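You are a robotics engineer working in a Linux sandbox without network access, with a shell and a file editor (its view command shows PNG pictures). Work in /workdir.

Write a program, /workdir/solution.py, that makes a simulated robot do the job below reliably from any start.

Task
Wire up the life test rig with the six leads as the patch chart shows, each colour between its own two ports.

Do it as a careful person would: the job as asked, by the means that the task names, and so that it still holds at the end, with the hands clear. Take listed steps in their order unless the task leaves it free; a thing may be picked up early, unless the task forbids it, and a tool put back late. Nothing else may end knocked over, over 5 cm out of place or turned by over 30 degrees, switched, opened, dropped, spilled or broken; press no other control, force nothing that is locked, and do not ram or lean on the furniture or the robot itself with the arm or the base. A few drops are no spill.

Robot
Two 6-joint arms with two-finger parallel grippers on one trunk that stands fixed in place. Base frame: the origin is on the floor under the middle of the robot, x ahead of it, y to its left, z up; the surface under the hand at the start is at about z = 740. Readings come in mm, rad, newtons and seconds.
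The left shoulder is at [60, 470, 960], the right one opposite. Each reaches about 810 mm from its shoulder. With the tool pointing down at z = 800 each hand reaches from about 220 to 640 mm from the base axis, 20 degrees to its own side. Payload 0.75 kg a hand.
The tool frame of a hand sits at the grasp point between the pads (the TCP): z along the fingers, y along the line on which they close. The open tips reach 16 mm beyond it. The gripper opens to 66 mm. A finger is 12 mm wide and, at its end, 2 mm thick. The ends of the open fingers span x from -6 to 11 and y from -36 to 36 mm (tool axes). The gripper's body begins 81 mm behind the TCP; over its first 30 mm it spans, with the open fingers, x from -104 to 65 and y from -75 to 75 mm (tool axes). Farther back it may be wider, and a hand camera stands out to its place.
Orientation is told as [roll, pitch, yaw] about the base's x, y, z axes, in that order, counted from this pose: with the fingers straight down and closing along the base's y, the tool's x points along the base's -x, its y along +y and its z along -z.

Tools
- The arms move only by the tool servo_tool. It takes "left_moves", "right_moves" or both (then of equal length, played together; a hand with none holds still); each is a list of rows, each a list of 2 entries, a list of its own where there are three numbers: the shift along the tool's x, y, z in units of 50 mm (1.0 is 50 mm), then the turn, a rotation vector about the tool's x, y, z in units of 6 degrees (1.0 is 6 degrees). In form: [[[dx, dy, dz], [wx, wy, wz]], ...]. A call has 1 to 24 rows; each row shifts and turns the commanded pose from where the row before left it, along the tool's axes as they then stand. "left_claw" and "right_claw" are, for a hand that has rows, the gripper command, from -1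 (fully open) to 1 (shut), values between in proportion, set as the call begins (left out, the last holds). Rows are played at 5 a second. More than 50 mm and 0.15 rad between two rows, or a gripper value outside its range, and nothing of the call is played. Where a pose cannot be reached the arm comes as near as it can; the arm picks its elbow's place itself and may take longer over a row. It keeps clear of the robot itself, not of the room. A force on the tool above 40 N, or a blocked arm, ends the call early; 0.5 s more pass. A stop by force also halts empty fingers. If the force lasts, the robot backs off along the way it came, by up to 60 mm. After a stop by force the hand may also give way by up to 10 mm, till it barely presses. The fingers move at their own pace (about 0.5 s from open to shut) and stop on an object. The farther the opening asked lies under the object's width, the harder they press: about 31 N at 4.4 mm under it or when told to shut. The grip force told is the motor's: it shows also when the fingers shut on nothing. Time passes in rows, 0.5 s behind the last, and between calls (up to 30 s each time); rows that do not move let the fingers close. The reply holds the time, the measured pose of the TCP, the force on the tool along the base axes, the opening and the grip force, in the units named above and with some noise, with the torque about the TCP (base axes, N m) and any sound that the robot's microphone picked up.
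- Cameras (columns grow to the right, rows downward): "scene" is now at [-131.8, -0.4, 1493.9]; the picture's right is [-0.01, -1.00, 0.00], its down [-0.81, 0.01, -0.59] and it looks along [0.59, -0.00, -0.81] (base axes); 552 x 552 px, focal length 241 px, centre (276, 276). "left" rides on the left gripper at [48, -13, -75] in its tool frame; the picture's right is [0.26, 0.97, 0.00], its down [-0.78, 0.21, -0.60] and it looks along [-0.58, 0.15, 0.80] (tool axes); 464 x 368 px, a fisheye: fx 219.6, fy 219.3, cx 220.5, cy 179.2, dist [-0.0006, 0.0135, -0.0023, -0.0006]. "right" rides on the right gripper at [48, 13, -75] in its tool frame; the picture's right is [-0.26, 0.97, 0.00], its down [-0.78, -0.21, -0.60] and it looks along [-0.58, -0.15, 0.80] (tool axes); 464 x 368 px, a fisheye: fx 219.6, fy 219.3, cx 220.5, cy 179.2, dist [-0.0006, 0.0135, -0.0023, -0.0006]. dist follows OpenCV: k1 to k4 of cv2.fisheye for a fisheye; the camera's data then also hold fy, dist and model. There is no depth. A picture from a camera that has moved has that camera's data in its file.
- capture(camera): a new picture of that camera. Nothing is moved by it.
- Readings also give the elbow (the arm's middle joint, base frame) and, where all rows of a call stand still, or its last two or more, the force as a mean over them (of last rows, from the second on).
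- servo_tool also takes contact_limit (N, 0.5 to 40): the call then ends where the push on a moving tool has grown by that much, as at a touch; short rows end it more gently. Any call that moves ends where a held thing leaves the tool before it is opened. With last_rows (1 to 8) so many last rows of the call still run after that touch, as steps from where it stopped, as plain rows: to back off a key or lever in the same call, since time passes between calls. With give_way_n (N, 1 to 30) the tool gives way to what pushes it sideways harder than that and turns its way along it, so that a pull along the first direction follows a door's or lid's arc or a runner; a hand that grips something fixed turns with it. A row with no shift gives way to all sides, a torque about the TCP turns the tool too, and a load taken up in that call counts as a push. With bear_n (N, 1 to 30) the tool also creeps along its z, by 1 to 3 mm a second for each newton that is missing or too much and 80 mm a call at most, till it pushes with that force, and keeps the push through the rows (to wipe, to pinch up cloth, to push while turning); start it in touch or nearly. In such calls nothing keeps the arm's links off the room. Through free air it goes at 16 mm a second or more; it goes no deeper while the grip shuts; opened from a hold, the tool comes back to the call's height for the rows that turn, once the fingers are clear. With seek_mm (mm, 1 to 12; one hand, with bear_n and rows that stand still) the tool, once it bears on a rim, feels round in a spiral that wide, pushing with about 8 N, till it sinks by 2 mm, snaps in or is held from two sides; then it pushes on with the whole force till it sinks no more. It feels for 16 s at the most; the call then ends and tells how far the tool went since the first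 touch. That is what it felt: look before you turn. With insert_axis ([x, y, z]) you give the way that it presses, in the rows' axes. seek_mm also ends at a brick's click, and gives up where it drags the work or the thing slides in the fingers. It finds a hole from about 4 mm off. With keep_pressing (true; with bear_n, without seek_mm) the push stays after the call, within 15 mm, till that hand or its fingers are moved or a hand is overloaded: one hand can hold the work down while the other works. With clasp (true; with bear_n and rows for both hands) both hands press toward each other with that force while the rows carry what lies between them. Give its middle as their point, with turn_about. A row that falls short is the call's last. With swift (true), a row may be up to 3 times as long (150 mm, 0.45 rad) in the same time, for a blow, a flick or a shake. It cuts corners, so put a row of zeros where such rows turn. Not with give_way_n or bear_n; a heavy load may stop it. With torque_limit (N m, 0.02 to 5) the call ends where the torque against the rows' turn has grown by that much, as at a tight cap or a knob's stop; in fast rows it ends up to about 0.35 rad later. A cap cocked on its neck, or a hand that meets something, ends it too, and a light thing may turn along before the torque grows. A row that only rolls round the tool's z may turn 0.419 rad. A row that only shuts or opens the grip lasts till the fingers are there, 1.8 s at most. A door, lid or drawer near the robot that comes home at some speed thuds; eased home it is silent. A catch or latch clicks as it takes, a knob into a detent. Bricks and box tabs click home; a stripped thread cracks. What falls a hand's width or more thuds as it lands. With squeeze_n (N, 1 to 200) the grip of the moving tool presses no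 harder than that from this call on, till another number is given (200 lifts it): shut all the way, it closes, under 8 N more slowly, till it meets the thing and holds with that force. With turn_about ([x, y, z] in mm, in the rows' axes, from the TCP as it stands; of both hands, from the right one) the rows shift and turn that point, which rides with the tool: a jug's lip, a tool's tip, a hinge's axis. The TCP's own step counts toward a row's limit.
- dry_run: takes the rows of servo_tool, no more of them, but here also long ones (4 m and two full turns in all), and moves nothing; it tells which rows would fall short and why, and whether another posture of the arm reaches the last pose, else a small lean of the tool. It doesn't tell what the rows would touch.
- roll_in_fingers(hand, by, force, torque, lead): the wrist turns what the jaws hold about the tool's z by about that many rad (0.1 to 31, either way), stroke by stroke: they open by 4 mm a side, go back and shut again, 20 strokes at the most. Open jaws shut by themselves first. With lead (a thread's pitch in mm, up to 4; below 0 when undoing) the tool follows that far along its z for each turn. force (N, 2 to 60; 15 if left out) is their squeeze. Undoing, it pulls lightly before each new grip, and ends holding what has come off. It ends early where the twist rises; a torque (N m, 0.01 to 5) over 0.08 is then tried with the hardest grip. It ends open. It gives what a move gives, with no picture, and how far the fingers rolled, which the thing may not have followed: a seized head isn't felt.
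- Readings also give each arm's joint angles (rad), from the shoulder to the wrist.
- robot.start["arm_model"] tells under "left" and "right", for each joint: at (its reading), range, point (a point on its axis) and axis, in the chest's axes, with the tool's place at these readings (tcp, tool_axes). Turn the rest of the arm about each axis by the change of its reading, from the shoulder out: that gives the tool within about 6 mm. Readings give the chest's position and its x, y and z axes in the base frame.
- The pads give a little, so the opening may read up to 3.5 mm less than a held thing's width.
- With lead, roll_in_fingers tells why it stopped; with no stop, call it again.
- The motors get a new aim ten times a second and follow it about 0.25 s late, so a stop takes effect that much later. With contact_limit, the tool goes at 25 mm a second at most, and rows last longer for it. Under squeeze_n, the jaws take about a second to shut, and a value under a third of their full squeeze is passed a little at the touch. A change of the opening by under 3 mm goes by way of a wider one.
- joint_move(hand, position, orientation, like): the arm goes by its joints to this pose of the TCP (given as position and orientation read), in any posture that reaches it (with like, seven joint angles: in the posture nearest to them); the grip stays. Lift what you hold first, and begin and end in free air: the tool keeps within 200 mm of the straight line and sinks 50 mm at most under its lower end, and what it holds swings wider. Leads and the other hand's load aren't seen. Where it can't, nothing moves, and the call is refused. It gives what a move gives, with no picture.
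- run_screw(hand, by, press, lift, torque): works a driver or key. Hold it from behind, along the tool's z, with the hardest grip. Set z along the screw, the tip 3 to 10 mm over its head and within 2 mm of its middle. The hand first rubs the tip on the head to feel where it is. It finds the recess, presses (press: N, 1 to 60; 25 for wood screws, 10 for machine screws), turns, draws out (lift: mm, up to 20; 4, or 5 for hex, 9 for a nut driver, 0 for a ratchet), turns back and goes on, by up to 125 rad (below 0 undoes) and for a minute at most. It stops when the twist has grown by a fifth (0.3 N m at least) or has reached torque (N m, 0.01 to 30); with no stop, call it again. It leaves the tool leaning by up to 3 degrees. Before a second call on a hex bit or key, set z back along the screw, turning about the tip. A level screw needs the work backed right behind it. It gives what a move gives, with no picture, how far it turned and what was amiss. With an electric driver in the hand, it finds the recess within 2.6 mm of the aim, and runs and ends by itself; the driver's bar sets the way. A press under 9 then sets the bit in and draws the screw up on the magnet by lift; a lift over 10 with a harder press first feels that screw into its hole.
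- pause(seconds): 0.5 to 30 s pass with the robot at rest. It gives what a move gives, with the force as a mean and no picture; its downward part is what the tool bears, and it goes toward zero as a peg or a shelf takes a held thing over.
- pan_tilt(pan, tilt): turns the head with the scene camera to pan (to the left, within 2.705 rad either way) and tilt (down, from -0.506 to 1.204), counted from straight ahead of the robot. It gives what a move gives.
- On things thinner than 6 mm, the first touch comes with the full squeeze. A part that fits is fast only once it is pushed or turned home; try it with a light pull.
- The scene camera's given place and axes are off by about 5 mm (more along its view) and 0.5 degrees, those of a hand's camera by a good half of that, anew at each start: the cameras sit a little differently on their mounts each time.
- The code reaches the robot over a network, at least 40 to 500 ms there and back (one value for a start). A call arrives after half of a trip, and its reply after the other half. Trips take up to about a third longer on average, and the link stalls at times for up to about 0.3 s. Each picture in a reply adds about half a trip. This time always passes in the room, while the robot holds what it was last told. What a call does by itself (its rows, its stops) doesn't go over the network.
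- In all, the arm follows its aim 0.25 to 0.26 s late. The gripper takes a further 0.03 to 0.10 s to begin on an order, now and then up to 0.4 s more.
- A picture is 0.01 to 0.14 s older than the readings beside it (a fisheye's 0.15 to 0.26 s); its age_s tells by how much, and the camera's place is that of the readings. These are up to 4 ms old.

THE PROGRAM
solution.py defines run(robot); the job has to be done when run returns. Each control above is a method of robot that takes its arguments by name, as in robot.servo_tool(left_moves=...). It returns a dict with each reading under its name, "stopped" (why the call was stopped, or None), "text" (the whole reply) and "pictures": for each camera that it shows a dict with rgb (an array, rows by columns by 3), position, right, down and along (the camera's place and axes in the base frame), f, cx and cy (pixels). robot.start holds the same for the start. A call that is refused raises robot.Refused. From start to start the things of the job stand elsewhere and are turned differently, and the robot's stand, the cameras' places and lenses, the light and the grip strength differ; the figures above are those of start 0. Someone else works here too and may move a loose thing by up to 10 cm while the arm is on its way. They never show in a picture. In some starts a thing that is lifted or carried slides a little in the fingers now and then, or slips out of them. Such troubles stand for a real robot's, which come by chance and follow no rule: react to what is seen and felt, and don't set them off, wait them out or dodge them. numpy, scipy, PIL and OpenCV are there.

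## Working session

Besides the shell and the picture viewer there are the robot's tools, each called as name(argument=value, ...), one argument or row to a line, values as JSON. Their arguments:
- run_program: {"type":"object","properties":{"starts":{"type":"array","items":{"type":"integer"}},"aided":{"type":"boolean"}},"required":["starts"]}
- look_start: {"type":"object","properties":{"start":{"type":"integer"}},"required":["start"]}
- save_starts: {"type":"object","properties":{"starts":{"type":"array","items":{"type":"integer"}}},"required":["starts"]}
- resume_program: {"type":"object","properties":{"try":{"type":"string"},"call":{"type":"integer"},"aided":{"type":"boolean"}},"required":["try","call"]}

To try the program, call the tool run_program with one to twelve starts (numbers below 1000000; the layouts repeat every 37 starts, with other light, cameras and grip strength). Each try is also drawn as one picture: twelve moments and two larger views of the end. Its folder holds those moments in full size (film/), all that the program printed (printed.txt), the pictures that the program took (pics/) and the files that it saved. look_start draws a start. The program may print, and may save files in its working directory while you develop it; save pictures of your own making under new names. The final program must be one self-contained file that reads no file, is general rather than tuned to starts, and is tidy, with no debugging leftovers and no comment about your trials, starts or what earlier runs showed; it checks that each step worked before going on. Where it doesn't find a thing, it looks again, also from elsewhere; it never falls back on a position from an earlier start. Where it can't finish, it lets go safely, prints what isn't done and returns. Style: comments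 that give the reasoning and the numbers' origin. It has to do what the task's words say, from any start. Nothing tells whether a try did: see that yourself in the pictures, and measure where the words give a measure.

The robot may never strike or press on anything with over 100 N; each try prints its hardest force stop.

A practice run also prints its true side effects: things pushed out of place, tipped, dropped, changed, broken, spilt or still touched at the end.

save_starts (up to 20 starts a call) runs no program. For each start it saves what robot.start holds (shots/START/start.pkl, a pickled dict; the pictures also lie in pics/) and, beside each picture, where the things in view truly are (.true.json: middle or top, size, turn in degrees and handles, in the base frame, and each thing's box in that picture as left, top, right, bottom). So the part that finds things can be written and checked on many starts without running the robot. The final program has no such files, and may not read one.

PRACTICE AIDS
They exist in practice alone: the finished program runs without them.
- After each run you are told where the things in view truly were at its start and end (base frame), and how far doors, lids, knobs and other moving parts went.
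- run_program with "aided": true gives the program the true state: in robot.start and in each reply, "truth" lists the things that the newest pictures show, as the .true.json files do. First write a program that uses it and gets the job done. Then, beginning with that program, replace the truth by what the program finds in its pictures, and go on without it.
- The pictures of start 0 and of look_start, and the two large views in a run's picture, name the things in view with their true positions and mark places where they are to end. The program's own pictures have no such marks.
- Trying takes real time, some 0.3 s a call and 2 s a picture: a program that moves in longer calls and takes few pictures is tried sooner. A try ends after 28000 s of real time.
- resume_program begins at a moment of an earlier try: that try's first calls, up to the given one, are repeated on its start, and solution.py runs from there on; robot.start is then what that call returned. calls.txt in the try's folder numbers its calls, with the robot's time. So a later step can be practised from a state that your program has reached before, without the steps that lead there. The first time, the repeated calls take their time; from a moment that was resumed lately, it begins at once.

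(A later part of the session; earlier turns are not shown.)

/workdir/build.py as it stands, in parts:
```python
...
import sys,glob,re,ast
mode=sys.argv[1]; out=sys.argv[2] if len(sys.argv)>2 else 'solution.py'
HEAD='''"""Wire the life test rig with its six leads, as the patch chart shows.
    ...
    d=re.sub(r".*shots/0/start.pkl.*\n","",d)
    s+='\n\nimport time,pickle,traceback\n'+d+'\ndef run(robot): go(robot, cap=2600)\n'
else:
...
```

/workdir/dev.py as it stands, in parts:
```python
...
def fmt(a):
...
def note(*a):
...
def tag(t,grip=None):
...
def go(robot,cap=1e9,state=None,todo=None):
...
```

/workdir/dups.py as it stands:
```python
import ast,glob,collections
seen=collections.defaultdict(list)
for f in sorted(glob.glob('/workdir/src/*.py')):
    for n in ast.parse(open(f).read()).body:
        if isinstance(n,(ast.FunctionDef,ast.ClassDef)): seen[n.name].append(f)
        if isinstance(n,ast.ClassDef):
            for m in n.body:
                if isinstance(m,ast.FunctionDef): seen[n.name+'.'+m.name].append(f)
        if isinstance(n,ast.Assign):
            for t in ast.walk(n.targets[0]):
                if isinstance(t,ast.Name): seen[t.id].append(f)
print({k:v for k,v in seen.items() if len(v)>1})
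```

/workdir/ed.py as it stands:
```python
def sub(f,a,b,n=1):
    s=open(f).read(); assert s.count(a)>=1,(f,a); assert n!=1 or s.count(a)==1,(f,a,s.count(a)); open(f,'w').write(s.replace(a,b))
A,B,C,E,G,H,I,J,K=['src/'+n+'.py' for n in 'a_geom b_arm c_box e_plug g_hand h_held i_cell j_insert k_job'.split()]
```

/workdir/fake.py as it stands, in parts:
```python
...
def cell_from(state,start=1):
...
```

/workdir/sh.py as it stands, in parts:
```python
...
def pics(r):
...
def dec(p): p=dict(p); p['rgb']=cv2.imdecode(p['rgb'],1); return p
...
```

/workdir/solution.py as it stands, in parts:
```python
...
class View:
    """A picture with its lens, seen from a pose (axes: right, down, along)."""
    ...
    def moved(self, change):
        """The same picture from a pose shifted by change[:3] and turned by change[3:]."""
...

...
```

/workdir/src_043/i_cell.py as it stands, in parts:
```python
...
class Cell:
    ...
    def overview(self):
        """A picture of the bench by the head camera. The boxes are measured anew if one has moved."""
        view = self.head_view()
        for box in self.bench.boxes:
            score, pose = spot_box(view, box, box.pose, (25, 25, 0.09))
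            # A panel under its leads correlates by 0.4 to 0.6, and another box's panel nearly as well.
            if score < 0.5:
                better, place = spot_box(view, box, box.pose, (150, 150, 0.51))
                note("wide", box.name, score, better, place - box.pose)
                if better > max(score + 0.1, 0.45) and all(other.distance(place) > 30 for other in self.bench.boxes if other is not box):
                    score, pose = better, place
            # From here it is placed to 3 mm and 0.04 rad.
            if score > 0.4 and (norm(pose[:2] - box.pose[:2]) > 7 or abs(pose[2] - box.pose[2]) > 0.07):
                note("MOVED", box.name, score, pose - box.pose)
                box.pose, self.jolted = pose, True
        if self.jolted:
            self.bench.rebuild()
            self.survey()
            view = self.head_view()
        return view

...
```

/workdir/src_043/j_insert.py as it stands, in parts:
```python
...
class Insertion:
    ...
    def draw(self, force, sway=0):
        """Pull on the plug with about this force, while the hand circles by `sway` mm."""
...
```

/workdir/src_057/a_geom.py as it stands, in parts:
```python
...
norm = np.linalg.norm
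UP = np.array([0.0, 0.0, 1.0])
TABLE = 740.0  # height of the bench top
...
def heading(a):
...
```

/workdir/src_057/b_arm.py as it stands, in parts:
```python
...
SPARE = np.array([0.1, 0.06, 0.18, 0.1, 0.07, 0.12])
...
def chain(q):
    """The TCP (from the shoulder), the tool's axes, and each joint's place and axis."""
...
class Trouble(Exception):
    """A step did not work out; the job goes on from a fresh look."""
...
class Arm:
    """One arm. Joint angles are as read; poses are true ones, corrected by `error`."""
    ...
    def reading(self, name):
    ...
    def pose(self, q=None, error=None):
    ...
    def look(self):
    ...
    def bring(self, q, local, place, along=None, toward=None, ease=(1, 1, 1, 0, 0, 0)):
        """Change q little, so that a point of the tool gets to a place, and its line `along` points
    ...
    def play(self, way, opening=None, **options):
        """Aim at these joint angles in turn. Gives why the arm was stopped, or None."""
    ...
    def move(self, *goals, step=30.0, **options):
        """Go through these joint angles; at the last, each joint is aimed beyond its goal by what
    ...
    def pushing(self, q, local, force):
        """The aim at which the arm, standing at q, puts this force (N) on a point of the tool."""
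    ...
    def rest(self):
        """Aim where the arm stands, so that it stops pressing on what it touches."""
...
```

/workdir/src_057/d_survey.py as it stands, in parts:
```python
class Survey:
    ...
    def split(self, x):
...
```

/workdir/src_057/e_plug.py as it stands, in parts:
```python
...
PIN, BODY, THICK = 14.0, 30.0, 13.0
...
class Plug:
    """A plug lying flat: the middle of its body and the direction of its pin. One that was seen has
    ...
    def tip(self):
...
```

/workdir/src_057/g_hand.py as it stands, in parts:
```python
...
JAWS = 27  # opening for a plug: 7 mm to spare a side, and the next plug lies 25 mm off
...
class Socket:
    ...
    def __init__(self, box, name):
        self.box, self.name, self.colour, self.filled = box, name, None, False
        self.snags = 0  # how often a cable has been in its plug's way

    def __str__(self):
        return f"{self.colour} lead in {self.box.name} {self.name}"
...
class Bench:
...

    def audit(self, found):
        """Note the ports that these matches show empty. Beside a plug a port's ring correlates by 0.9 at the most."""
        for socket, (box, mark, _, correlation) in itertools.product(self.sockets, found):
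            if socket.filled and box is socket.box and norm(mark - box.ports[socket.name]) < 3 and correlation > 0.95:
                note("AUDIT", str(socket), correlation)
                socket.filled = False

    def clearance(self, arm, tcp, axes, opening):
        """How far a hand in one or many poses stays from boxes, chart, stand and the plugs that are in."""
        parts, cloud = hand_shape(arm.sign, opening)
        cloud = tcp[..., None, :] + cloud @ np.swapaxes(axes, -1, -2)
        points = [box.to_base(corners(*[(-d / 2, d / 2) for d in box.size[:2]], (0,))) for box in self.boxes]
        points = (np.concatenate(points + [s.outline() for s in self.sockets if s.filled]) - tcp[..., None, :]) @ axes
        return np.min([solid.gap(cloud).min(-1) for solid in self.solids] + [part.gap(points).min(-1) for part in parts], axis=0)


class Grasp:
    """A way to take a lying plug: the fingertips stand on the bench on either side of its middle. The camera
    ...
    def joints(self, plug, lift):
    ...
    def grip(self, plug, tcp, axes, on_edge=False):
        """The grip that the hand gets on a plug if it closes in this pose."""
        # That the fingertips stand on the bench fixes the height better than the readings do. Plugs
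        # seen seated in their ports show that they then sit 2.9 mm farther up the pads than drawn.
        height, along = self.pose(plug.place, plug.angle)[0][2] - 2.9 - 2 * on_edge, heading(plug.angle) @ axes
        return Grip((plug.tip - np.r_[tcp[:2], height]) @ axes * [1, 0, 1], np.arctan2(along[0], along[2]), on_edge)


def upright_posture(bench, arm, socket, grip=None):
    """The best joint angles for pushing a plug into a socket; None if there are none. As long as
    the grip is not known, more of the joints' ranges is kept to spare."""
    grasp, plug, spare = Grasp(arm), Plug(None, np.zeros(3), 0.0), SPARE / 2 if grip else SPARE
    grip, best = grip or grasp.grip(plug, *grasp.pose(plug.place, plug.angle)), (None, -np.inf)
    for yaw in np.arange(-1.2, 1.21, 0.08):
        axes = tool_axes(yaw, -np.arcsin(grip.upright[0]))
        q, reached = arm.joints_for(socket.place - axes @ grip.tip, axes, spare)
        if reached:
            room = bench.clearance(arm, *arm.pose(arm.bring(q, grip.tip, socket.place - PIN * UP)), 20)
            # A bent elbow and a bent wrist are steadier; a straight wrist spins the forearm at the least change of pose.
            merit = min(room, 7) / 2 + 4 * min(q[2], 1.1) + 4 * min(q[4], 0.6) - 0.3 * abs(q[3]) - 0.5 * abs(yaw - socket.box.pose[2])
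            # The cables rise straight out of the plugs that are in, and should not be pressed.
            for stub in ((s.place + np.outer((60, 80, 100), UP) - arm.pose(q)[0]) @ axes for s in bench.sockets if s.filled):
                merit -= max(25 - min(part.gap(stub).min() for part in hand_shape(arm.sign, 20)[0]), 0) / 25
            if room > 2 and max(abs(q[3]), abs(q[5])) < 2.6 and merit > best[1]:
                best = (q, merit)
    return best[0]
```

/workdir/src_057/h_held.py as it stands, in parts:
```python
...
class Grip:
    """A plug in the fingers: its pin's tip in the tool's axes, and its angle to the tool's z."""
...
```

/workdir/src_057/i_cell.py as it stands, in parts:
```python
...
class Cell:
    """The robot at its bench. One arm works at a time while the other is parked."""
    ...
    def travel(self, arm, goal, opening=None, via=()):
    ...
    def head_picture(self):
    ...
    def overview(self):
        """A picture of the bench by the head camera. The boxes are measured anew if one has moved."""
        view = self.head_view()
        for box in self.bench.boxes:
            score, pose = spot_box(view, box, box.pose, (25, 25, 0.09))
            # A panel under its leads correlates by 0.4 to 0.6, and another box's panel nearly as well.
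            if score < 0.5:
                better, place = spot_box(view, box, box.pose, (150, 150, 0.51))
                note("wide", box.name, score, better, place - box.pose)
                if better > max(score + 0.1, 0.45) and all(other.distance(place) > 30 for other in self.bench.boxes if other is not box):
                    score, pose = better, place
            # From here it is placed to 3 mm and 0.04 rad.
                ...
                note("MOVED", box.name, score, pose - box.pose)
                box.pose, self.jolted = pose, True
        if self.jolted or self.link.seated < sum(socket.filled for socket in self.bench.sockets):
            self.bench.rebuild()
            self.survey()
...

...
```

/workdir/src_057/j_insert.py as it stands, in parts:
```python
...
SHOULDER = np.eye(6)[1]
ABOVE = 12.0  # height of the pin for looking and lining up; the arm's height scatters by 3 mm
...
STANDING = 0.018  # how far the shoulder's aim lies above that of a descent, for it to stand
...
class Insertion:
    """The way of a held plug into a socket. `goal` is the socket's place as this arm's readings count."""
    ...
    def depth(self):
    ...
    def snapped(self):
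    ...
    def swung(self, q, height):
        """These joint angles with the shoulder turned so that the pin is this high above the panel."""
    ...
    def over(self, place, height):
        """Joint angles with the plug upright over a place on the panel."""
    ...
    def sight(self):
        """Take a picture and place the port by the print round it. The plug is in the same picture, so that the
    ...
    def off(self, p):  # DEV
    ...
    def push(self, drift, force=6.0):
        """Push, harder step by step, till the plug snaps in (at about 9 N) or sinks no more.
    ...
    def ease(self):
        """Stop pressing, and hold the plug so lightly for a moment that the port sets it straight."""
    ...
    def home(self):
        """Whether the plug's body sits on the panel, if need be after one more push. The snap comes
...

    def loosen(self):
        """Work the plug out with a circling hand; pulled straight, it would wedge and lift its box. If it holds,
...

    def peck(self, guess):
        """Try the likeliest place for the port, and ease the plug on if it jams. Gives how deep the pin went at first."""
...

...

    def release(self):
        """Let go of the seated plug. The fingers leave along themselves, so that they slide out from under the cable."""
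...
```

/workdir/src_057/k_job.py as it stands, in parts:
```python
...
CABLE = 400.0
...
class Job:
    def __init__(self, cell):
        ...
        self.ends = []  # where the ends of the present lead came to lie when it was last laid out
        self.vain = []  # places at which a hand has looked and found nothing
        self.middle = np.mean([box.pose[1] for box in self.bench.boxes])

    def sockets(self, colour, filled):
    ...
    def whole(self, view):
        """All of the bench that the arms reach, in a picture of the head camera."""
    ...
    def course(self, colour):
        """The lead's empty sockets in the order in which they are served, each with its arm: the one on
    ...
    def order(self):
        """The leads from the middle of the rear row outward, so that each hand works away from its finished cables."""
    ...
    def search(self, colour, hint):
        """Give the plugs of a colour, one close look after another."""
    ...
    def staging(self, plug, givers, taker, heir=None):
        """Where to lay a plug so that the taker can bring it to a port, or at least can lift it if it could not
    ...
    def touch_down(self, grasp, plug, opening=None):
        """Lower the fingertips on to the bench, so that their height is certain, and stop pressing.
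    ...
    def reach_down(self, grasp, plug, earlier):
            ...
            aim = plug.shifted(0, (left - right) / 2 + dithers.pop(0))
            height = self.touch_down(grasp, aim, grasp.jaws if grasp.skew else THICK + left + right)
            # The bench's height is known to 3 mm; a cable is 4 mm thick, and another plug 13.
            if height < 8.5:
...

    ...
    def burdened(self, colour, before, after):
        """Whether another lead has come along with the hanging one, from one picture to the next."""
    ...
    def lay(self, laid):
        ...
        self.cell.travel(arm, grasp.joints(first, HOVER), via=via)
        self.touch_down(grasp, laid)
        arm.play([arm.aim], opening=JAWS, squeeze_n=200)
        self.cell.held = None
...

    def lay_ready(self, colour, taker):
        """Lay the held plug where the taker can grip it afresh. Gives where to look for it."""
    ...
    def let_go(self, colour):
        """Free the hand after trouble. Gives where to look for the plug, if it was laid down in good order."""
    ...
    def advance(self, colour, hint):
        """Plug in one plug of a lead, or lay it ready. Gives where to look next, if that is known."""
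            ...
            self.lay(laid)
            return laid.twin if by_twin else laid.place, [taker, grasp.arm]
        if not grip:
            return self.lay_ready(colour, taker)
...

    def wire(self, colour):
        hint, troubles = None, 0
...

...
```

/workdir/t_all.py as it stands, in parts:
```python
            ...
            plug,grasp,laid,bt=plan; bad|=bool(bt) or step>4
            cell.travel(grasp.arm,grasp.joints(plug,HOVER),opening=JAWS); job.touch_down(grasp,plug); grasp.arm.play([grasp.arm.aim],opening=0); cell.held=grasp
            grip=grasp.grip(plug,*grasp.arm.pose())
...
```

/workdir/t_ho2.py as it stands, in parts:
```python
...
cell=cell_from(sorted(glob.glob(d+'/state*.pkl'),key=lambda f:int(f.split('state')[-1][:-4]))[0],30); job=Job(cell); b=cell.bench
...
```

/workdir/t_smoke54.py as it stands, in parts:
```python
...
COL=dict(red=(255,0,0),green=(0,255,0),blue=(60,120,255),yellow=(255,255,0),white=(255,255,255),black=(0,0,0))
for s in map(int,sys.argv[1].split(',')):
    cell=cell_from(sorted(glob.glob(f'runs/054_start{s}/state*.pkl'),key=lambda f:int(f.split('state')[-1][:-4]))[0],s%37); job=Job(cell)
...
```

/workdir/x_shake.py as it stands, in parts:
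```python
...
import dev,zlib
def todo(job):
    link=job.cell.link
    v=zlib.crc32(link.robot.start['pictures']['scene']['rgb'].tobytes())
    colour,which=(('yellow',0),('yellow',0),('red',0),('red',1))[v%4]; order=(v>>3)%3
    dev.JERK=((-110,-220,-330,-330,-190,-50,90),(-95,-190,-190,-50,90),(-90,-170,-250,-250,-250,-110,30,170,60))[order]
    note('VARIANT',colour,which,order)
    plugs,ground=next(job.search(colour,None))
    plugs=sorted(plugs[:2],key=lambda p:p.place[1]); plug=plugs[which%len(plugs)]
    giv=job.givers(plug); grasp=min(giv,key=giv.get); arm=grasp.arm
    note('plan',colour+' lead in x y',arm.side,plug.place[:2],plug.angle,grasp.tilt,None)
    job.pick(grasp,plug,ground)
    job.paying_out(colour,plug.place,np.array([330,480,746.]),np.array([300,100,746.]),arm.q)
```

```bash
cd /workdir && cat > e1.py <<'E'
from ed import *
# ---- sockets: how bare a port looks
sub(G,'''        self.snags = 0  # how often a cable has been in its plug's way
''','''        self.snags = 0  # how often a cable has been in its plug's way
        self.bare = 0.0  # how well its ring has been seen since the plug went in
''')
s=open(G).read(); a=s.index('    def audit('); b=s.index('    def clearance(')
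s=s[:a]+'''    def audit(self, found):
        """Note how bare these matches show the ports."""
        for socket, (box, mark, _, correlation) in itertools.product(self.sockets, found):
            if box is socket.box and norm(mark - box.ports[socket.name]) < 3:
                socket.bare = max(socket.bare, correlation)

'''+s[b:]
open(G,'w').write(s)
sub(G,'''        return Grip((plug.tip - np.r_[tcp[:2], height]) @ axes * [1, 0, 1], np.arctan2(along[0], along[2]), on_edge)
''','''        return Grip((plug.tip - np.r_[tcp[:2], height]) @ axes * [1, 0, 1], np.arctan2(along[0], along[2]), on_edge)

    def usual_grip(self):
        plug = Plug(None, np.zeros(3), 0.0)
        return self.grip(plug, *self.pose(plug.place, plug.angle))
''')
sub(G,'''    grasp, plug, spare = Grasp(arm), Plug(None, np.zeros(3), 0.0), SPARE / 2 if grip else SPARE
    grip, best = grip or grasp.grip(plug, *grasp.pose(plug.place, plug.angle)), (None, -np.inf)
''','''    spare, grip, best = SPARE / 2 if grip else SPARE, grip or Grasp(arm).usual_grip(), (None, -np.inf)
''')
sub(I,'''        if self.jolted or self.link.seated < sum(socket.filled for socket in self.bench.sockets):''','''        if self.jolted:''')
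# ---- insertion
s=open(J).read(); a=s.index('    def loosen('); b=s.index('    def peck(')
s=s[:a]+'''    def draw(self):
        """Work the plug out with a circling hand; pulled straight, it would wedge and lift its box. Gives False if it holds."""
        arm, upright, share = self.arm, self.grip.upright, 1.0
        for force, sway in ((9, 5), (12, 5), (15, 7), (18, 7), (18, 7)):
            way = [arm.bring(arm.q, self.grip.tip, self.tip() + share * sway * heading(turn), upright, arm.pose()[1] @ upright, np.ones(6))
                   for turn in np.arange(1, 16) * np.pi / 4]
            lead = arm.rest() - arm.q - STANDING * SHOULDER
            # A stretched arm is so stiff that the circling can end in a stop by force.
            if self.play([arm.pushing(q, self.grip.tip, force * UP) + lead for q in way + [arm.q] * 2]):
                share *= 0.4
            note("  draw", force, self.off(self.tip()))
            if self.depth() < 3:
                arm.move(self.swung(arm.q, ABOVE))
                return True
        return False

    def loosen(self):
        """Draw out a plug that is not home. If it holds, or has come to sit on a cable four times
        over, push it in as far as it goes and give False."""
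        if self.socket.snags < 4 and self.draw():
            return True
        self.ease()
        self.push(0.0, 14)
        print(f"the {self.socket} does not go quite home")
        return False

'''+s[b:]
a=s.index('    def release(')
s=s[:a]+'''    def backed_off(self, q):
        """Joint angles with the fingers drawn back along themselves, out from under the cable of a seated plug."""
        tcp, axes = self.arm.pose(q)
        return self.arm.bring(q, np.zeros(3), tcp - 40 * axes[:, 2] + 15 * UP)

    def release(self):
        """Let go of the seated plug."""
        arm = self.arm
        self.socket.filled, self.socket.bare, self.cell.held = True, 0.0, None
        arm.play([arm.rest()] * 2)
        arm.play([arm.aim], opening=22)
        arm.move(self.backed_off(arm.q), step=15)
        # A cable may have come to lie over the camera, and would drag a box along if the hand left sideways.
        # Pulled straight up, beyond its reach, it slips off or comes unplugged, which is heard.
        if arm.move(self.swung(arm.q, 200)):
            note("HOOKED")
            self.cell.jolted = True

    def regrip(self, depth):
        """Close the fingers on the plug that stands in the socket, and take its pin to be in this deep. Gives False if there is none."""
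        arm = self.arm
        self.cell.travel(arm, self.backed_off(self.over(self.goal - PIN * UP, -PIN)), opening=JAWS)
        self.sight()
        arm.move(self.over(self.goal - PIN * UP, -PIN), step=10)
        note("regrip", self.off(self.tip()))
        arm.play([arm.aim], opening=0)
        tcp, axes = arm.pose()
        self.grip = Grip((self.goal - depth * UP - tcp) @ axes * [1, 0, 1], np.arctan2(-axes[2, 0], -axes[2, 2]))
        tag("regrip", self.grip)  # DEV
        arm.look()  # DEV
        self.seated = self.cell.link.seated
        return arm.reading("opening") > 10

    def reseat(self):
        """Push home a plug that may stand half out of the socket."""
        there = self.regrip(PIN / 2)
        with contextlib.suppress(Trouble):
            for _ in range(2):
                if there and not self.snapped():
                    self.ease()
                    self.push(0.0, 9)
        self.release()
        self.socket.filled = there

    def unplug(self):
        there = self.regrip(PIN)
        with contextlib.suppress(Trouble):
            if there and self.draw():
                self.cell.held = Grasp(self.arm)
                return
        self.release()
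        raise Trouble("the plug does not come out")
'''
open(J,'w').write(s)
# ---- job
sub(K,'''        self.vain = []  # places at which a hand has looked and found nothing
''','''        self.vain = []  # places at which a hand has looked and found nothing
        self.unexplained = 0  # pops for which no loose plug was found
''')
s=open(K).read(); a=s.index('    def wire(')
s=s[:a]+'''    def revisit(self, socket, action):
        """Do something to the plug in a socket, which meanwhile does not count as standing in the hand's way."""
        socket.filled = False
        try:
            arm = dict(self.course(socket.colour))[socket]
            note("REVISIT", str(socket), action.__name__, socket.bare)
            action(Insertion(self.cell, arm, socket, Grasp(arm).usual_grip()))
        except Trouble:
            socket.filled = True
            raise

    def loose(self):
        """Whether a plug was heard or seen to have come loose. Beside a seated plug a port's ring correlates by 0.9 at the most."""
        filled = [socket for socket in self.bench.sockets if socket.filled]
        return len(filled) - self.cell.link.seated > self.unexplained or any(socket.bare > 0.95 for socket in filled)

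    def reseat(self):
        """Feel for the loose plug, first in the ports that look barest, and push it home if it still stands there."""
        self.cell.jolted = True
        self.cell.overview()
        for socket in sorted(self.bench.sockets, key=lambda socket: -socket.bare):
            if socket.filled and self.loose():
                with contextlib.suppress(Trouble):
                    self.revisit(socket, Insertion.reseat)
        self.unexplained = sum(socket.filled for socket in self.bench.sockets) - self.cell.link.seated

    def start_over(self, socket):
        """Unplug a lead whose second plug is not to be had, as when it leans against a box, and lay it out
        afresh. Gives where to look for that plug, which is now to go in first."""
        self.revisit(socket, Insertion.unplug)
        return self.lay_ready(socket.colour, self.cell.held.arm, by_twin=True)

    def wire(self, colour, afresh=False):
        hint, troubles = None, 0
        self.shunned, self.tried, self.ends = [], [], []
        for step in range(12):
            try:
                if self.loose():
                    self.reseat()
                if not self.sockets(colour, False) or troubles > 4:
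                    return
                note("==", colour)
                anchors = self.sockets(colour, True)
                hint = self.start_over(anchors[0]) if afresh and anchors and step < 2 else self.advance(colour, hint)
            except Trouble as trouble:
                note("TROUBLE", trouble)
                troubles += 1
                hint = self.let_go(colour)

    def work(self):
        """Wire all leads. One that goes on giving trouble waits till the others are out of its way."""
        for _ in range(3):
            for colour in self.order():
                self.wire(colour)
                if len(self.sockets(colour, True)) == 1:
                    self.wire(colour, afresh=True)
            with contextlib.suppress(Trouble):
                self.cell.overview()
                if all(socket.filled for socket in self.bench.sockets) and not self.loose():
                    return
'''
open(K,'w').write(s)
E
python e1.py; sed -n '/def touch_down/,/@staticmethod/p;/def lay_ready/,/def let_go/p' src/k_job.py; sed -n '/best = np.where(reached, cost/,/def burdened/p' src/k_job.py; grep -a -h -B6 "laid" runs/056_start2{59,66,67}/log.txt | grep -a "touch" | head -30 | tr '\n' ' '
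```

```text
    def touch_down(self, grasp, plug, opening=None):
        """Lower the fingertips on to the bench, so that their height is certain, and stop pressing.
        Gives how far above the bench they stand."""
        arm = grasp.arm
        stopped = arm.move(grasp.joints(plug, 20), step=15, opening=opening) or arm.move(grasp.joints(plug, 6), step=9)
        if not stopped and (arm.pose()[0] - grasp.pose(plug.place, plug.angle)[0])[2] < 10.5:
            # The farther the arm reaches, the softer it is and the deeper it has to aim.
            arm.move(grasp.joints(plug, -2 - norm((plug.place - arm.shoulder)[:2]) / 120), step=5)
        arm.play([arm.rest()])
        miss = arm.pose()[0] - grasp.pose(plug.place, plug.angle)[0]
        note("touch", miss @ rot_z(plug.angle))
        return miss[2]

    @staticmethod
    def lay_ready(self, colour, taker):
        """Lay the held plug where the taker can grip it afresh. Gives where to look for it."""
        grasp = self.cell.held
        laid = self.staging(Plug(colour, grasp.arm.pose()[0], 0.0), {grasp: 0}, taker)[2]
        if not laid:
            raise Trouble("no room to lay the plug")
        note("lay", laid.place[:2], laid.angle)
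        self.lay(laid)
        return laid.place, [taker, grasp.arm]

    def let_go(self, colour):
        best = np.where(reached, cost, np.inf).argmin()
        note("hang", q[best], "tail", tail[best], "twist", twist[best], astray[best])
        self.cell.travel(arm, q[best])
        tag("hang")
        return self.whole(self.cell.head_picture())

    def burdened(self, colour, before, after):
touch (-0.18 -2.92 0.77) touch (1.48 -1.28 -0.78) touch (2.59 1.84 0.14) touch (5.7 -0.38 7.2) touch (2.94 -1.34 -0.77) touch (3.0 -0.32 1.04) touch (4.9 -1.04 3.1) touch (-2.46 -1.60 -1.96) touch (3.7 0.33 0.06) touch (0.93 -1.95 0.19) touch (2.58 1.03 -0.30) touch (-1.71 2.58 -2.06) touch (0.79 -2.21 1.61) touch (-1.10 2.07 -0.66) touch (3.8 1.38 2.54) touch (2.31 2.23 2.75) touch (0.99 1.24 -0.20) touch (10.0 -4.7 3.8) touch (2.43 1.20 -0.25) touch (2.17 -2.19 0.59) touch (2.74 -0.23 0.72) touch (3.1 1.32 0.69) touch (1.61 -2.58 1.38) touch (4.3 -0.25 0.97) touch (5.0 1.36 -0.91) touch (2.51 -0.24 1.72) touch (1.48 -0.17 0.20) touch (3.9 1.03 0.73) touch (2.70 -1.17 2.65) touch (0.04 -0.16 0.81) 
```

```bash
cd /workdir && cat > t1.py <<'E'
import glob,re,numpy as np
R=[]
for f in glob.glob('runs/05[46]_*/log.txt'):
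    L=open(f,errors='ignore').read().split('\n')
    for i,l in enumerate(L):
        if l.startswith('touch') and any('laid' in x for x in L[i:i+5]):
            z=[re.search(r'\((\S+) (\S+) (\S+)\) F \((\S+) (\S+) (\S+)\)',x) for x in L[i-3:i]]
            if all(z):
                h=float(l.split()[-1][:-1]); zz=[float(m.group(3)) for m in z]
                R.append([zz[0]-zz[2]+h,zz[1]-zz[2]+h,h]+[float(m.group(6)) for m in z])
R=np.array(R); print(len(R)); print(np.percentile(R,[1,5,25,50,75,95,99],axis=0).round(1))
E
python t1.py
```

```text
355
[[ 1.9 -2.8 -3.3  3.   4.  -2. ]
 [ 3.6 -1.9 -1.8  3.   6.   0. ]
 [ 4.8 -0.5 -0.4  4.  13.   2. ]
 [ 5.7  0.3  0.4  4.  17.   4. ]
 [ 6.9  1.2  1.5  5.  24.   6. ]
 [ 8.9  3.6  3.9  6.  29.  10. ]
 [19.1 11.4 11.3  8.9 34.5 13.5]]
```

```bash
cd /workdir && cat > e2.py <<'E'
from ed import *
sub(K,'''    def touch_down(self, grasp, plug, opening=None):
        """Lower the fingertips on to the bench, so that their height is certain, and stop pressing.
        Gives how far above the bench they stand."""
''','''    def touch_down(self, grasp, plug, depth, opening=None):
        """Aim the fingertips this deep into the bench, and stop pressing. Gives how far above it they stand."""
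''')
sub(K,'''            # The farther the arm reaches, the softer it is and the deeper it has to aim.
            arm.move(grasp.joints(plug, -2 - norm((plug.place - arm.shoulder)[:2]) / 120), step=5)
''','''            arm.move(grasp.joints(plug, -depth), step=5)
''')
sub(K,'''            height = self.touch_down(grasp, aim, grasp.jaws if grasp.skew else THICK + left + right)
''','''            # Pressed on the bench, the fingertips' height is certain. The farther the arm reaches, the softer it is.
            depth = 2 + norm((plug.place - arm.shoulder)[:2]) / 120
            height = self.touch_down(grasp, aim, depth, grasp.jaws if grasp.skew else THICK + left + right)
''')
sub(K,'''        self.touch_down(grasp, laid)
''','''        # A bight of the cable may lie under a fingertip, and can wedge on it if that presses.
        self.touch_down(grasp, laid, -1.5)
''')
sub(K,'''    def lay_ready(self, colour, taker):
        """Lay the held plug where the taker can grip it afresh. Gives where to look for it."""
        grasp = self.cell.held
        laid = self.staging(Plug(colour, grasp.arm.pose()[0], 0.0), {grasp: 0}, taker)[2]
''','''    def lay_ready(self, colour, taker, by_twin=False):
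        """Lay the held plug where the taker can grip it afresh, or its twin. Gives where to look for that."""
        grasp = self.cell.held
        laid = self.staging(Plug(colour, grasp.arm.pose()[0], 0.0), {grasp: 0}, taker, by_twin and taker)[2]
''')
sub(K,'''        return laid.place, [taker, grasp.arm]
''','''        return laid.twin if by_twin else laid.place, [taker, grasp.arm]
''')
sub(K,'''                    self.revisit(socket, Insertion.reseat)
''','''                    self.revisit(socket, Insertion.reseat)
            socket.bare = 0.0
''')
sub(K,'''        self.cell.travel(arm, q[best])
        tag("hang")
        return self.whole(self.cell.head_picture())
''','''        self.cell.travel(arm, q[best], via=self.over_arches(arm, tcp[best]))
        tag("hang")
        return self.whole(self.cell.head_picture())

    def over_arches(self, arm, end):
        """A higher way to `end`, if a hanging lead has to pass those that are in: its plug could hook in
        their arches, which stand up to 20 cm high. With a bent elbow the hand gets 75 cm from its shoulder."""
        places = np.linspace(arm.pose()[0], end, 5)
        if places[0, 2] < TABLE + CABLE or all(norm((places - s.place)[:, :2], axis=1).min() > 150 for s in self.bench.sockets if s.filled):
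            return []
        highest = arm.shoulder[2] + np.sqrt(np.maximum(750 ** 2 - norm((places - arm.shoulder)[:, :2], axis=1) ** 2, 0))
        note("over arches", np.clip(highest - places[:, 2], 0, 150))
        return list(places + np.outer(np.clip(highest - places[:, 2], 0, 150), UP))
''')
E
python e2.py; sed -i 's/job.touch_down(grasp,plug)/job.touch_down(grasp,plug,5)/' t_smoke*.py t_all.py t_ho2.py; cat > t_arch.py <<'E'
import sys
sys.argv=['x',sys.argv[1]]
src=open('t_smoke54.py').read()
src=src.replace("for s in map(int","""
_oa=Job.over_arches; _tr=Cell.travel; _mv=Arm.move; flag=[0]
def oa(s,arm,end):
    v=_oa(s,arm,end); flag[0]=(s.cell.held,len(v)) if v else 0
    return v
def mv(s,*goals,**k):
    if flag[0]:
        g,n=flag[0]; flag[0]=0
        print('    via',n,len(goals),' '.join('%s t%.1f w%.0f'%(fmt(s.pose(q)[0]),(-s.pose(q)[1]@g.axes[0])[2],norm(chain(q)[2][3][:2])) for q in [s.q,*goals]))
    return _mv(s,*goals,**k)
Job.over_arches=oa; Arm.move=mv
for s in map(int""")
exec(src)
E
python t_arch.py 223,227,236 2>&1 | cut -c1-260
```

```text
223 black | r t0 -0.2 lay (268 22.7) 1.6 (554 -311) | l t0 0.2 lay (388 383) 1.0 (271 -85) land d308 | l bNEG b1 | l cCOM b1 cpu 3.0 sim 95
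    via 5 6 (428 56 1200) t0.8 w533 (428 56 1348) t0.6 w466 (385 -31.6 1355) t0.7 w391 (342 -119 1359) t0.8 w291 (299 -207 1363) t0.7 w220 (256 -294 1367) t0.7 w139 (256 -294 1217) t0.3 w261
223 white land d283 | r c1 b1 | r t0 0.2 lay (288 -237) -2.4  | r sC b1 cpu 1.3 sim 50
    via 5 6 (347 -44.2 1277) t-0.9 w446 (347 -44.2 1425) t-1.0 w417 (363 73 1426) t-1.0 w365 (380 190 1425) t-1.0 w305 (396 307 1424) t-0.8 w310 (413 424 1423) t-0.9 w274 (413 424 1273) t-1.0 w396
    via 5 6 (266 -25.6 1228) t0.6 w395 (266 -25.6 1378) t1.0 w316 (254 -1.79 1370) t1.0 w332 (242 22.0 1362) t1.0 w339 (230 45.8 1354) t1.0 w357 (218 70 1346) t1.0 w375 (218 70 1196) t0.7 w437
223 yellow | l t0 0.2 lay (268 -57) -1.6 (401 406) | r t0 0.2 lay (288 -357) -2.1 (271 100) land d279 | r c2 b1 | r sA b1 cpu 3.2 sim 85
    via 5 6 (296 -41.4 1278) t-0.9 w386 (296 -41.4 1428) t-1.0 w389 (325 75 1427) t-0.9 w326 (355 191 1426) t-0.9 w282 (384 308 1424) t-0.9 w272 (413 424 1423) t-0.9 w263 (413 424 1273) t-1.0 w396
    via 5 6 (266 -25.6 1228) t0.6 w395 (266 -25.6 1378) t1.0 w316 (254 -1.79 1370) t1.0 w332 (242 22.0 1362) t1.0 w339 (230 45.8 1354) t1.0 w357 (218 70 1346) t1.0 w375 (218 70 1196) t0.7 w437
223 blue | l t0 0.2 lay (268 -57) -1.6 (401 406) | r t0 0.2 lay (288 -357) -2.1 (271 100) land d280 | r c3 b1 | r sB b1 cpu 3.4 sim 86
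223 red land d277 | l bPOS b1 | l sFEED b1 cpu 1.2 sim 38
    via 5 6 (350 5.9 1279) t-1.0 w465 (350 5.9 1429) t-1.0 w417 (395 -81 1427) t-1.0 w371 (440 -167 1425) t-0.9 w375 (485 -253 1422) t-0.9 w369 (529 -340 1420) t-1.0 w349 (529 -340 1270) t-0.9 w454
    via 5 6 (368 29.5 1244) t0.3 w408 (368 29.5 1394) t0.4 w348 (358 3.4 1385) t0.5 w364 (348 -22.7 1375) t0.5 w381 (338 -48.8 1366) t0.6 w399 (328 -75 1356) t0.6 w417 (328 -75 1206) t0.5 w460
    via 5 6 (281 -66 1270) t-0.8 w480 (281 -66 1420) t-0.6 w408 (274 79 1405) t0.1 w290 (266 223 1390) t0.7 w179 (258 367 1375) t0.9 w85 (250 511 1359) t1.0 w74 (250 511 1209) t0.5 w199
223 green | r t0 0.2 lay (268 83) 1.8 (516 -330) | l t0 0.2 lay (348 383) 1.3 (289 -102) land d271 | l bEARTH b1 | l sEARTH b1 cpu 3.9 sim 97
227 black | r t0 0.2 lay (281 -32.0) 2.4 (627 -379) | l t0 -0.2 lay (361 408) 1.3 (301 -76) land d312 | l bNEG b1 | l cCOM b1 cpu 2.7 sim 76
227 white land d283 | r c1 b1 | r sC b1 cpu 0.9 sim 38
    via 5 6 (286 -61 1296) t-1.0 w438 (286 -61 1446) t-0.8 w327 (301 -31.6 1426) t-0.6 w346 (316 -1.77 1405) t-0.4 w367 (331 28.0 1385) t-0.1 w390 (345 58 1364) t0.1 w416 (345 58 1214) t0.4 w455
227 yellow | l t0 0.2 lay (281 -52) -1.6 (348 431) | r t0 0.2 lay (421 -392) -1.0 (304 75) land d283 | r c2 b1 | r sA b1 cpu 3.3 sim 87
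    via 5 6 (387 11.2 1280) t-1.0 w465 (387 11.2 1430) t-1.0 w403 (382 121 1428) t-1.0 w372 (376 232 1427) t-1.0 w300 (371 342 1425) t-0.8 w297 (365 452 1423) t-0.9 w224 (365 452 1273) t-1.0 w349
    via 5 6 (307 -62 1297) t-1.0 w447 (307 -62 1447) t-0.8 w338 (317 -32.3 1426) t-0.6 w353 (326 -2.28 1406) t-0.4 w371 (336 27.8 1385) t-0.2 w392 (345 58 1364) t0.1 w416 (345 58 1214) t0.4 w455
227 blue | l t0 0.2 lay (301 -52) -1.8 (361 432) | r t0 0.2 lay (421 -392) -1.0 (304 75) land d256 | r c3 b1 | r sB b1 cpu 3.5 sim 93
    via 5 6 (379 24.0 1267) t-0.2 w439 (379 24.0 1417) t-0.2 w379 (375 117 1403) t0.1 w321 (371 210 1390) t0.3 w257 (367 303 1377) t0.5 w232 (364 395 1363) t0.6 w205 (364 395 1213) t0.4 w307
227 red land d279 | l bPOS b1 | l sFEED b1 cpu 1.1 sim 44
    via 5 6 (373 16.9 1280) t-1.0 w485 (373 16.9 1430) t-0.9 w413 (437 -73 1416) t-0.7 w382 (500 -163 1401) t-0.5 w373 (564 -254 1387) t-0.3 w375 (627 -344 1373) t-0.1 w395 (627 -344 1223) t0.2 w435
    via 5 6 (304 21.7 1253) t0.1 w379 (304 21.7 1403) t0.4 w321 (309 0.52 1394) t0.4 w337 (315 -20.6 1385) t0.4 w357 (320 -41.8 1375) t0.4 w378 (326 -63 1366) t0.5 w399 (326 -63 1216) t0.3 w440
227 green | r t0 0.2 lay (281 -32.0) 2.4 (627 -379) | l t0 -0.2 lay (421 388) 1.3 (294 -85) land d268 | l bEARTH b1 | l sEARTH b1 cpu 3.8 sim 87
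236 black | r t0 -0.2 lay (305 -38.1) 2.4 (652 -385) | l t0 -0.2 lay (425 402) 1.0 (309 -65) land d312 | l bNEG b1 | l cCOM b1 cpu 2.9 sim 90
236 white land d290 | r c1 b1 | r sC b1 cpu 0.9 sim 38
    via 5 6 (315 10.4 1301) t-1.0 w441 (315 10.4 1451) t-0.9 w391 (404 -89 1442) t-0.8 w366 (493 -189 1432) t-0.8 w361 (582 -289 1422) t-0.8 w392 (671 -388 1387) t-0.8 w432 (671 -388 1262) t-0.7 w463
    via 5 6 (288 -131 1268) t-0.7 w432 (288 -131 1418) t-0.4 w331 (283 -182 1405) t-0.3 w265 (278 -234 1392) t-0.0 w203 (273 -286 1380) t0.3 w192 (268 -338 1367) t0.5 w147 (268 -338 1217) t0.3 w237
236 yellow | l t0 0.2 lay (305 -38.1) -1.8 (496 411) | r t0 0.2 lay (305 -138) 2.1 (651 -398) land d284 | r c2 b1 | r sA b1 cpu 3.2 sim 91
    via 5 6 (411 15.9 1280) t-1.0 w473 (411 15.9 1430) t-0.8 w402 (471 108 1423) t-0.8 w382 (531 201 1415) t-0.6 w386 (591 293 1408) t-0.6 w383 (651 386 1400) t-0.4 w408 (651 386 1250) t-0.4 w452
    via 5 6 (297 52 1304) t-1.0 w471 (297 52 1443) t-0.8 w399 (385 -51 1434) t-0.7 w351 (474 -154 1414) t-0.5 w339 (562 -256 1394) t-0.3 w355 (650 -359 1374) t-0.0 w401 (650 -359 1224) t0.1 w443
    via 5 6 (288 -131 1268) t-0.7 w432 (288 -131 1418) t-0.4 w331 (291 -191 1405) t-0.3 w263 (293 -252 1392) t-0.1 w200 (295 -312 1380) t0.3 w193 (297 -373 1367) t0.5 w158 (297 -373 1217) t0.3 w247
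236 blue | l t0 -0.2 lay (305 62) -2.1 (652 397) | r t0 -0.2 lay (305 -138) 2.1 (651 -398) land d265 | r c3 b1 | r sB b1 cpu 3.5 sim 96
236 red land d280 | l bPOS b1 | l sFEED b1 cpu 1.1 sim 41
    via 5 6 (421 -17.6 1280) t-1.0 w476 (421 -17.6 1430) t-0.9 w405 (477 -100 1413) t-0.7 w383 (532 -183 1397) t-0.4 w379 (587 -265 1381) t-0.1 w383 (642 -348 1364) t0.1 w400 (642 -348 1214) t0.4 w440
    via 5 6 (327 16.7 1254) t0.1 w392 (327 16.7 1404) t0.4 w329 (328 6.5 1393) t0.5 w338 (329 -3.7 1382) t0.6 w348 (330 -14.0 1372) t0.7 w358 (331 -24.2 1361) t0.7 w369 (331 -24.2 1211) t0.4 w432
    via 5 6 (321 27.4 1269) t-0.7 w469 (321 27.4 1419) t-0.7 w375 (308 121 1405) t-0.3 w313 (296 214 1391) t0.2 w255 (283 307 1377) t0.4 w174 (270 400 1363) t0.6 w112 (270 400 1213) t0.4 w214
236 green | r t0 0.2 lay (305 -38.1) 2.4 (652 -385) | l t0 -0.2 lay (385 422) 1.3 (326 -62) land d278 | l bEARTH b1 | l sEARTH b1 cpu 4.0 sim 95
swift rows 0
```

```bash
cd /workdir && cat > e3.py <<'E'
from ed import *
s=open(K).read(); a=s.index('    def over_arches('); b=s.index('    def burdened(')
s=s[:a]+'''    def over_arches(self, arm, end):
        """A higher way to `end`, if a hanging lead has to pass those that are in: its plug could hook in their arches, which
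        stand up to 20 cm high and bulge 15 cm from their ports. With a bent elbow the hand gets 75 cm from its shoulder."""
        places = np.linspace(arm.pose()[0], end, 5)
        apart = [min([norm((place - s.place)[:2]) for s in self.bench.sockets if s.filled], default=np.inf) for place in places]
        if places[0, 2] < TABLE + CABLE or norm((end - places[0])[:2]) < 150 or min(apart) > 150:
            return []
        highest = arm.shoulder[2] + np.sqrt(np.maximum(750 ** 2 - norm((places - arm.shoulder)[:, :2], axis=1) ** 2, 0))
        note("over arches", np.clip(highest - places[:, 2], 0, np.interp(apart, (150, 260), (150, 0))))
        return list(places + np.outer(np.clip(highest - places[:, 2], 0, np.interp(apart, (150, 260), (150, 0))), UP))

'''+s[b:]
open(K,'w').write(s)
E
python e3.py; python t_arch.py 223,227,236,224,232,234,239,241,245,249,251,252 > /tmp/o.txt 2>&1; grep -c via /tmp/o.txt; grep -v via /tmp/o.txt | grep -i "TROUBLE\|NONE\|error"; grep via /tmp/o.txt | grep -v "via 5 6"| cut -c1-250; grep -o " w[0-9]*" /tmp/o.txt | tr -d ' w' | sort -n | uniq | head -5 | tr '\n' ' '; cat t_smoke2.py | head -50
```

```text
60
239 black TROUBLE the plug lies out of reach cpu 1.4 sim 24
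 147 159 160 162 # runs every branch of Insertion.run on the kinematic stand-in, with random outcomes
from fake import *
from sh import pics,dec
import dev,random,collections
C=collections.Counter()
class LL:
    def say(s,*a): C[a[0]]+=1
    def keep(s): pass
dev.L=LL()
s=39; P=[p for p in pics('30_39') if p['tag']=='black']
for k in range(25):
    random.seed(k)
    cell=cell_from(sorted(glob.glob(f'runs/030_start{s}/state*.pkl'),key=lambda f:int(f.split('state')[-1][:-4]))[0],s-37); job=Job(cell)
    (socket,taker),*later=job.course('black'); grasp=Grasp(taker); plug=Plug(None,np.zeros(3),0.,1.); grip=grasp.grip(plug,*grasp.pose(plug.place,0.))
    taker.play([taker.aim],opening=0); cell.held=grasp
    ins=Insertion(cell,taker,socket,grip)
    def sight():
        v=taker.view(dec(P[0])) ; tcp,axes=taker.pose(); p0=P[0]; pos,ax=p0['view']; t0,a0=p0['pose']
        v=View(dec(p0),tcp+axes@((pos-t0)@a0),axes@a0.T@ax); ins.view=v; grip.take(v,tcp,axes)
        ins.goal=socket.place+UP*random.choice([0,0,0,0,-4,4,8])
    ins.sight=sight
    d0=ins.depth
    ins.depth=lambda: np.float64(min(d0(),floor[0]))
    floor=[0]; lo=ins.lower
    def lower(f): floor[0]=random.choice([0,0,0,0,-4,5,9,13]); return lo(f)
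    ins.lower=lower; ins.snapped=lambda:random.random()<0.01
    if k%3==0: ins.pull=lambda:False
    try: ins.approach(); ins.run(); C['ok']+=1
    except Trouble as e: C[str(e)]+=1
print(C)
```

```bash
cd /workdir && python dups.py; python t_smoke2.py 2>&1 | tail -1; python build.py dev && python - <<'E'
s=open('solution.py').read()
s=s.replace("def run(robot): go(robot, cap=2600)",'''
def todo(job):
    k=int(abs(job.bench.boxes[0].pose[1])*1000)%10
    colour=['black','black','black','white','white','white','red','red','blue','green'][k]
    hint=None; note('COLOUR',colour)
    for _ in range(6):
        if job.sockets(colour,True): break
        try: note('==',colour); hint=job.advance(colour,hint)
        except Trouble as t: note('TROUBLE',t); hint=job.let_go(colour)
    class Half(Exception): pass
    play0,run0,done=Insertion.play,Insertion.run,[]
    def play(s,*a,**k):
        r=play0(s,*a,**k)
        if getattr(s,'half',0) and s.depth()>6 and not s.snapped(): raise Half()
        return r
    def run1(s):
        s.half=bool(job.sockets(colour,True)) and not done
        try: run0(s)
        except Half: done.append(1); note('HALF',s.depth()); s.release()
    Insertion.play,Insertion.run=play,run1
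    job.wire(colour,afresh=True)
    if not done:
        note('FAKE POP'); job.cell.link.seated-=1; job.wire(colour); job.cell.link.seated+=1
    job.cell.overview(); print(colour,'seated',job.cell.link.seated)
def run(robot): go(robot, cap=800, todo=todo)''')
open('solution.py','w').write(s)
E
cat > t_smoke3.py <<'E'
from fake import *
from sh import pics,dec
import dev
class LL:
    def say(s,*a):
        if a[0] in('REVISIT','regrip','TROUBLE','lay','staging'): print('  ',*map(fmt,a))
    def keep(s): pass
dev.L=LL()
for s in (223,227,239):
    cell=cell_from(sorted(glob.glob(f'runs/054_start{s}/state*.pkl'),key=lambda f:int(f.split('state')[-1][:-4]))[0],s%37); job=Job(cell)
    P=[p for p in pics(f'54_{s}') if p['cam']=='scene']; v=View(dec(P[1])).moved(cell.head_shift)
    cell.link.capture=lambda c:v.picture; job.ground=job.whole(v); Insertion.sight=lambda s:None; cell.survey=lambda:None
    so=job.course('black')[0][0]; so.filled=True; print(job.start_over(so)[0],so.filled,cell.held)
    for x in cell.bench.sockets: x.filled=True
    cell.link.seated=11; n=[0]; rv=job.revisit
    def r(so,a):
        try: rv(so,a)
        except Trouble as t: print('XX',so,t); raise
    job.revisit=r; dev.L.say=lambda *a:0; job.reseat(); del dev.L.say; print(job.unexplained,job.loose(),sum(x.filled for x in cell.bench.sockets))
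E
python t_smoke3.py
```

```text
{}
Counter({'  miss': 447, '  push': 319, '  entry': 298, 'sight goal': 263, 'FEEL': 100, 'PECK': 75, '  eased': 51, 'CABLE': 49, '  lap': 48, '  draw': 31, '  pull': 27, 'standing': 23, 'the plug has pivoted in the fingers': 17, '  straighten': 13, 'cable': 13, 'the plug does not go in': 4, 'ok': 4})
solution.py 2486 lines
   REVISIT black lead in battery NEG unplug 0.00
   regrip (5.7 3.8 -11.1)
   staging 174.33
   lay (268 483) 2.88
[606.4 392.1 746.5] False None
1 False 12
   REVISIT black lead in battery NEG unplug 0.00
   regrip (3.4 0.91 -10.6)
   staging 177.48
   lay (281 328) -2.36
[626.91 430.53 746.5 ] False None
1 False 12
   REVISIT black lead in battery NEG unplug 0.00
   regrip (0.50 -2.99 -10.6)
   staging 201.54
   lay (454 458) 1.57
[310.61 168.78 746.5 ] False None
1 False 12
```

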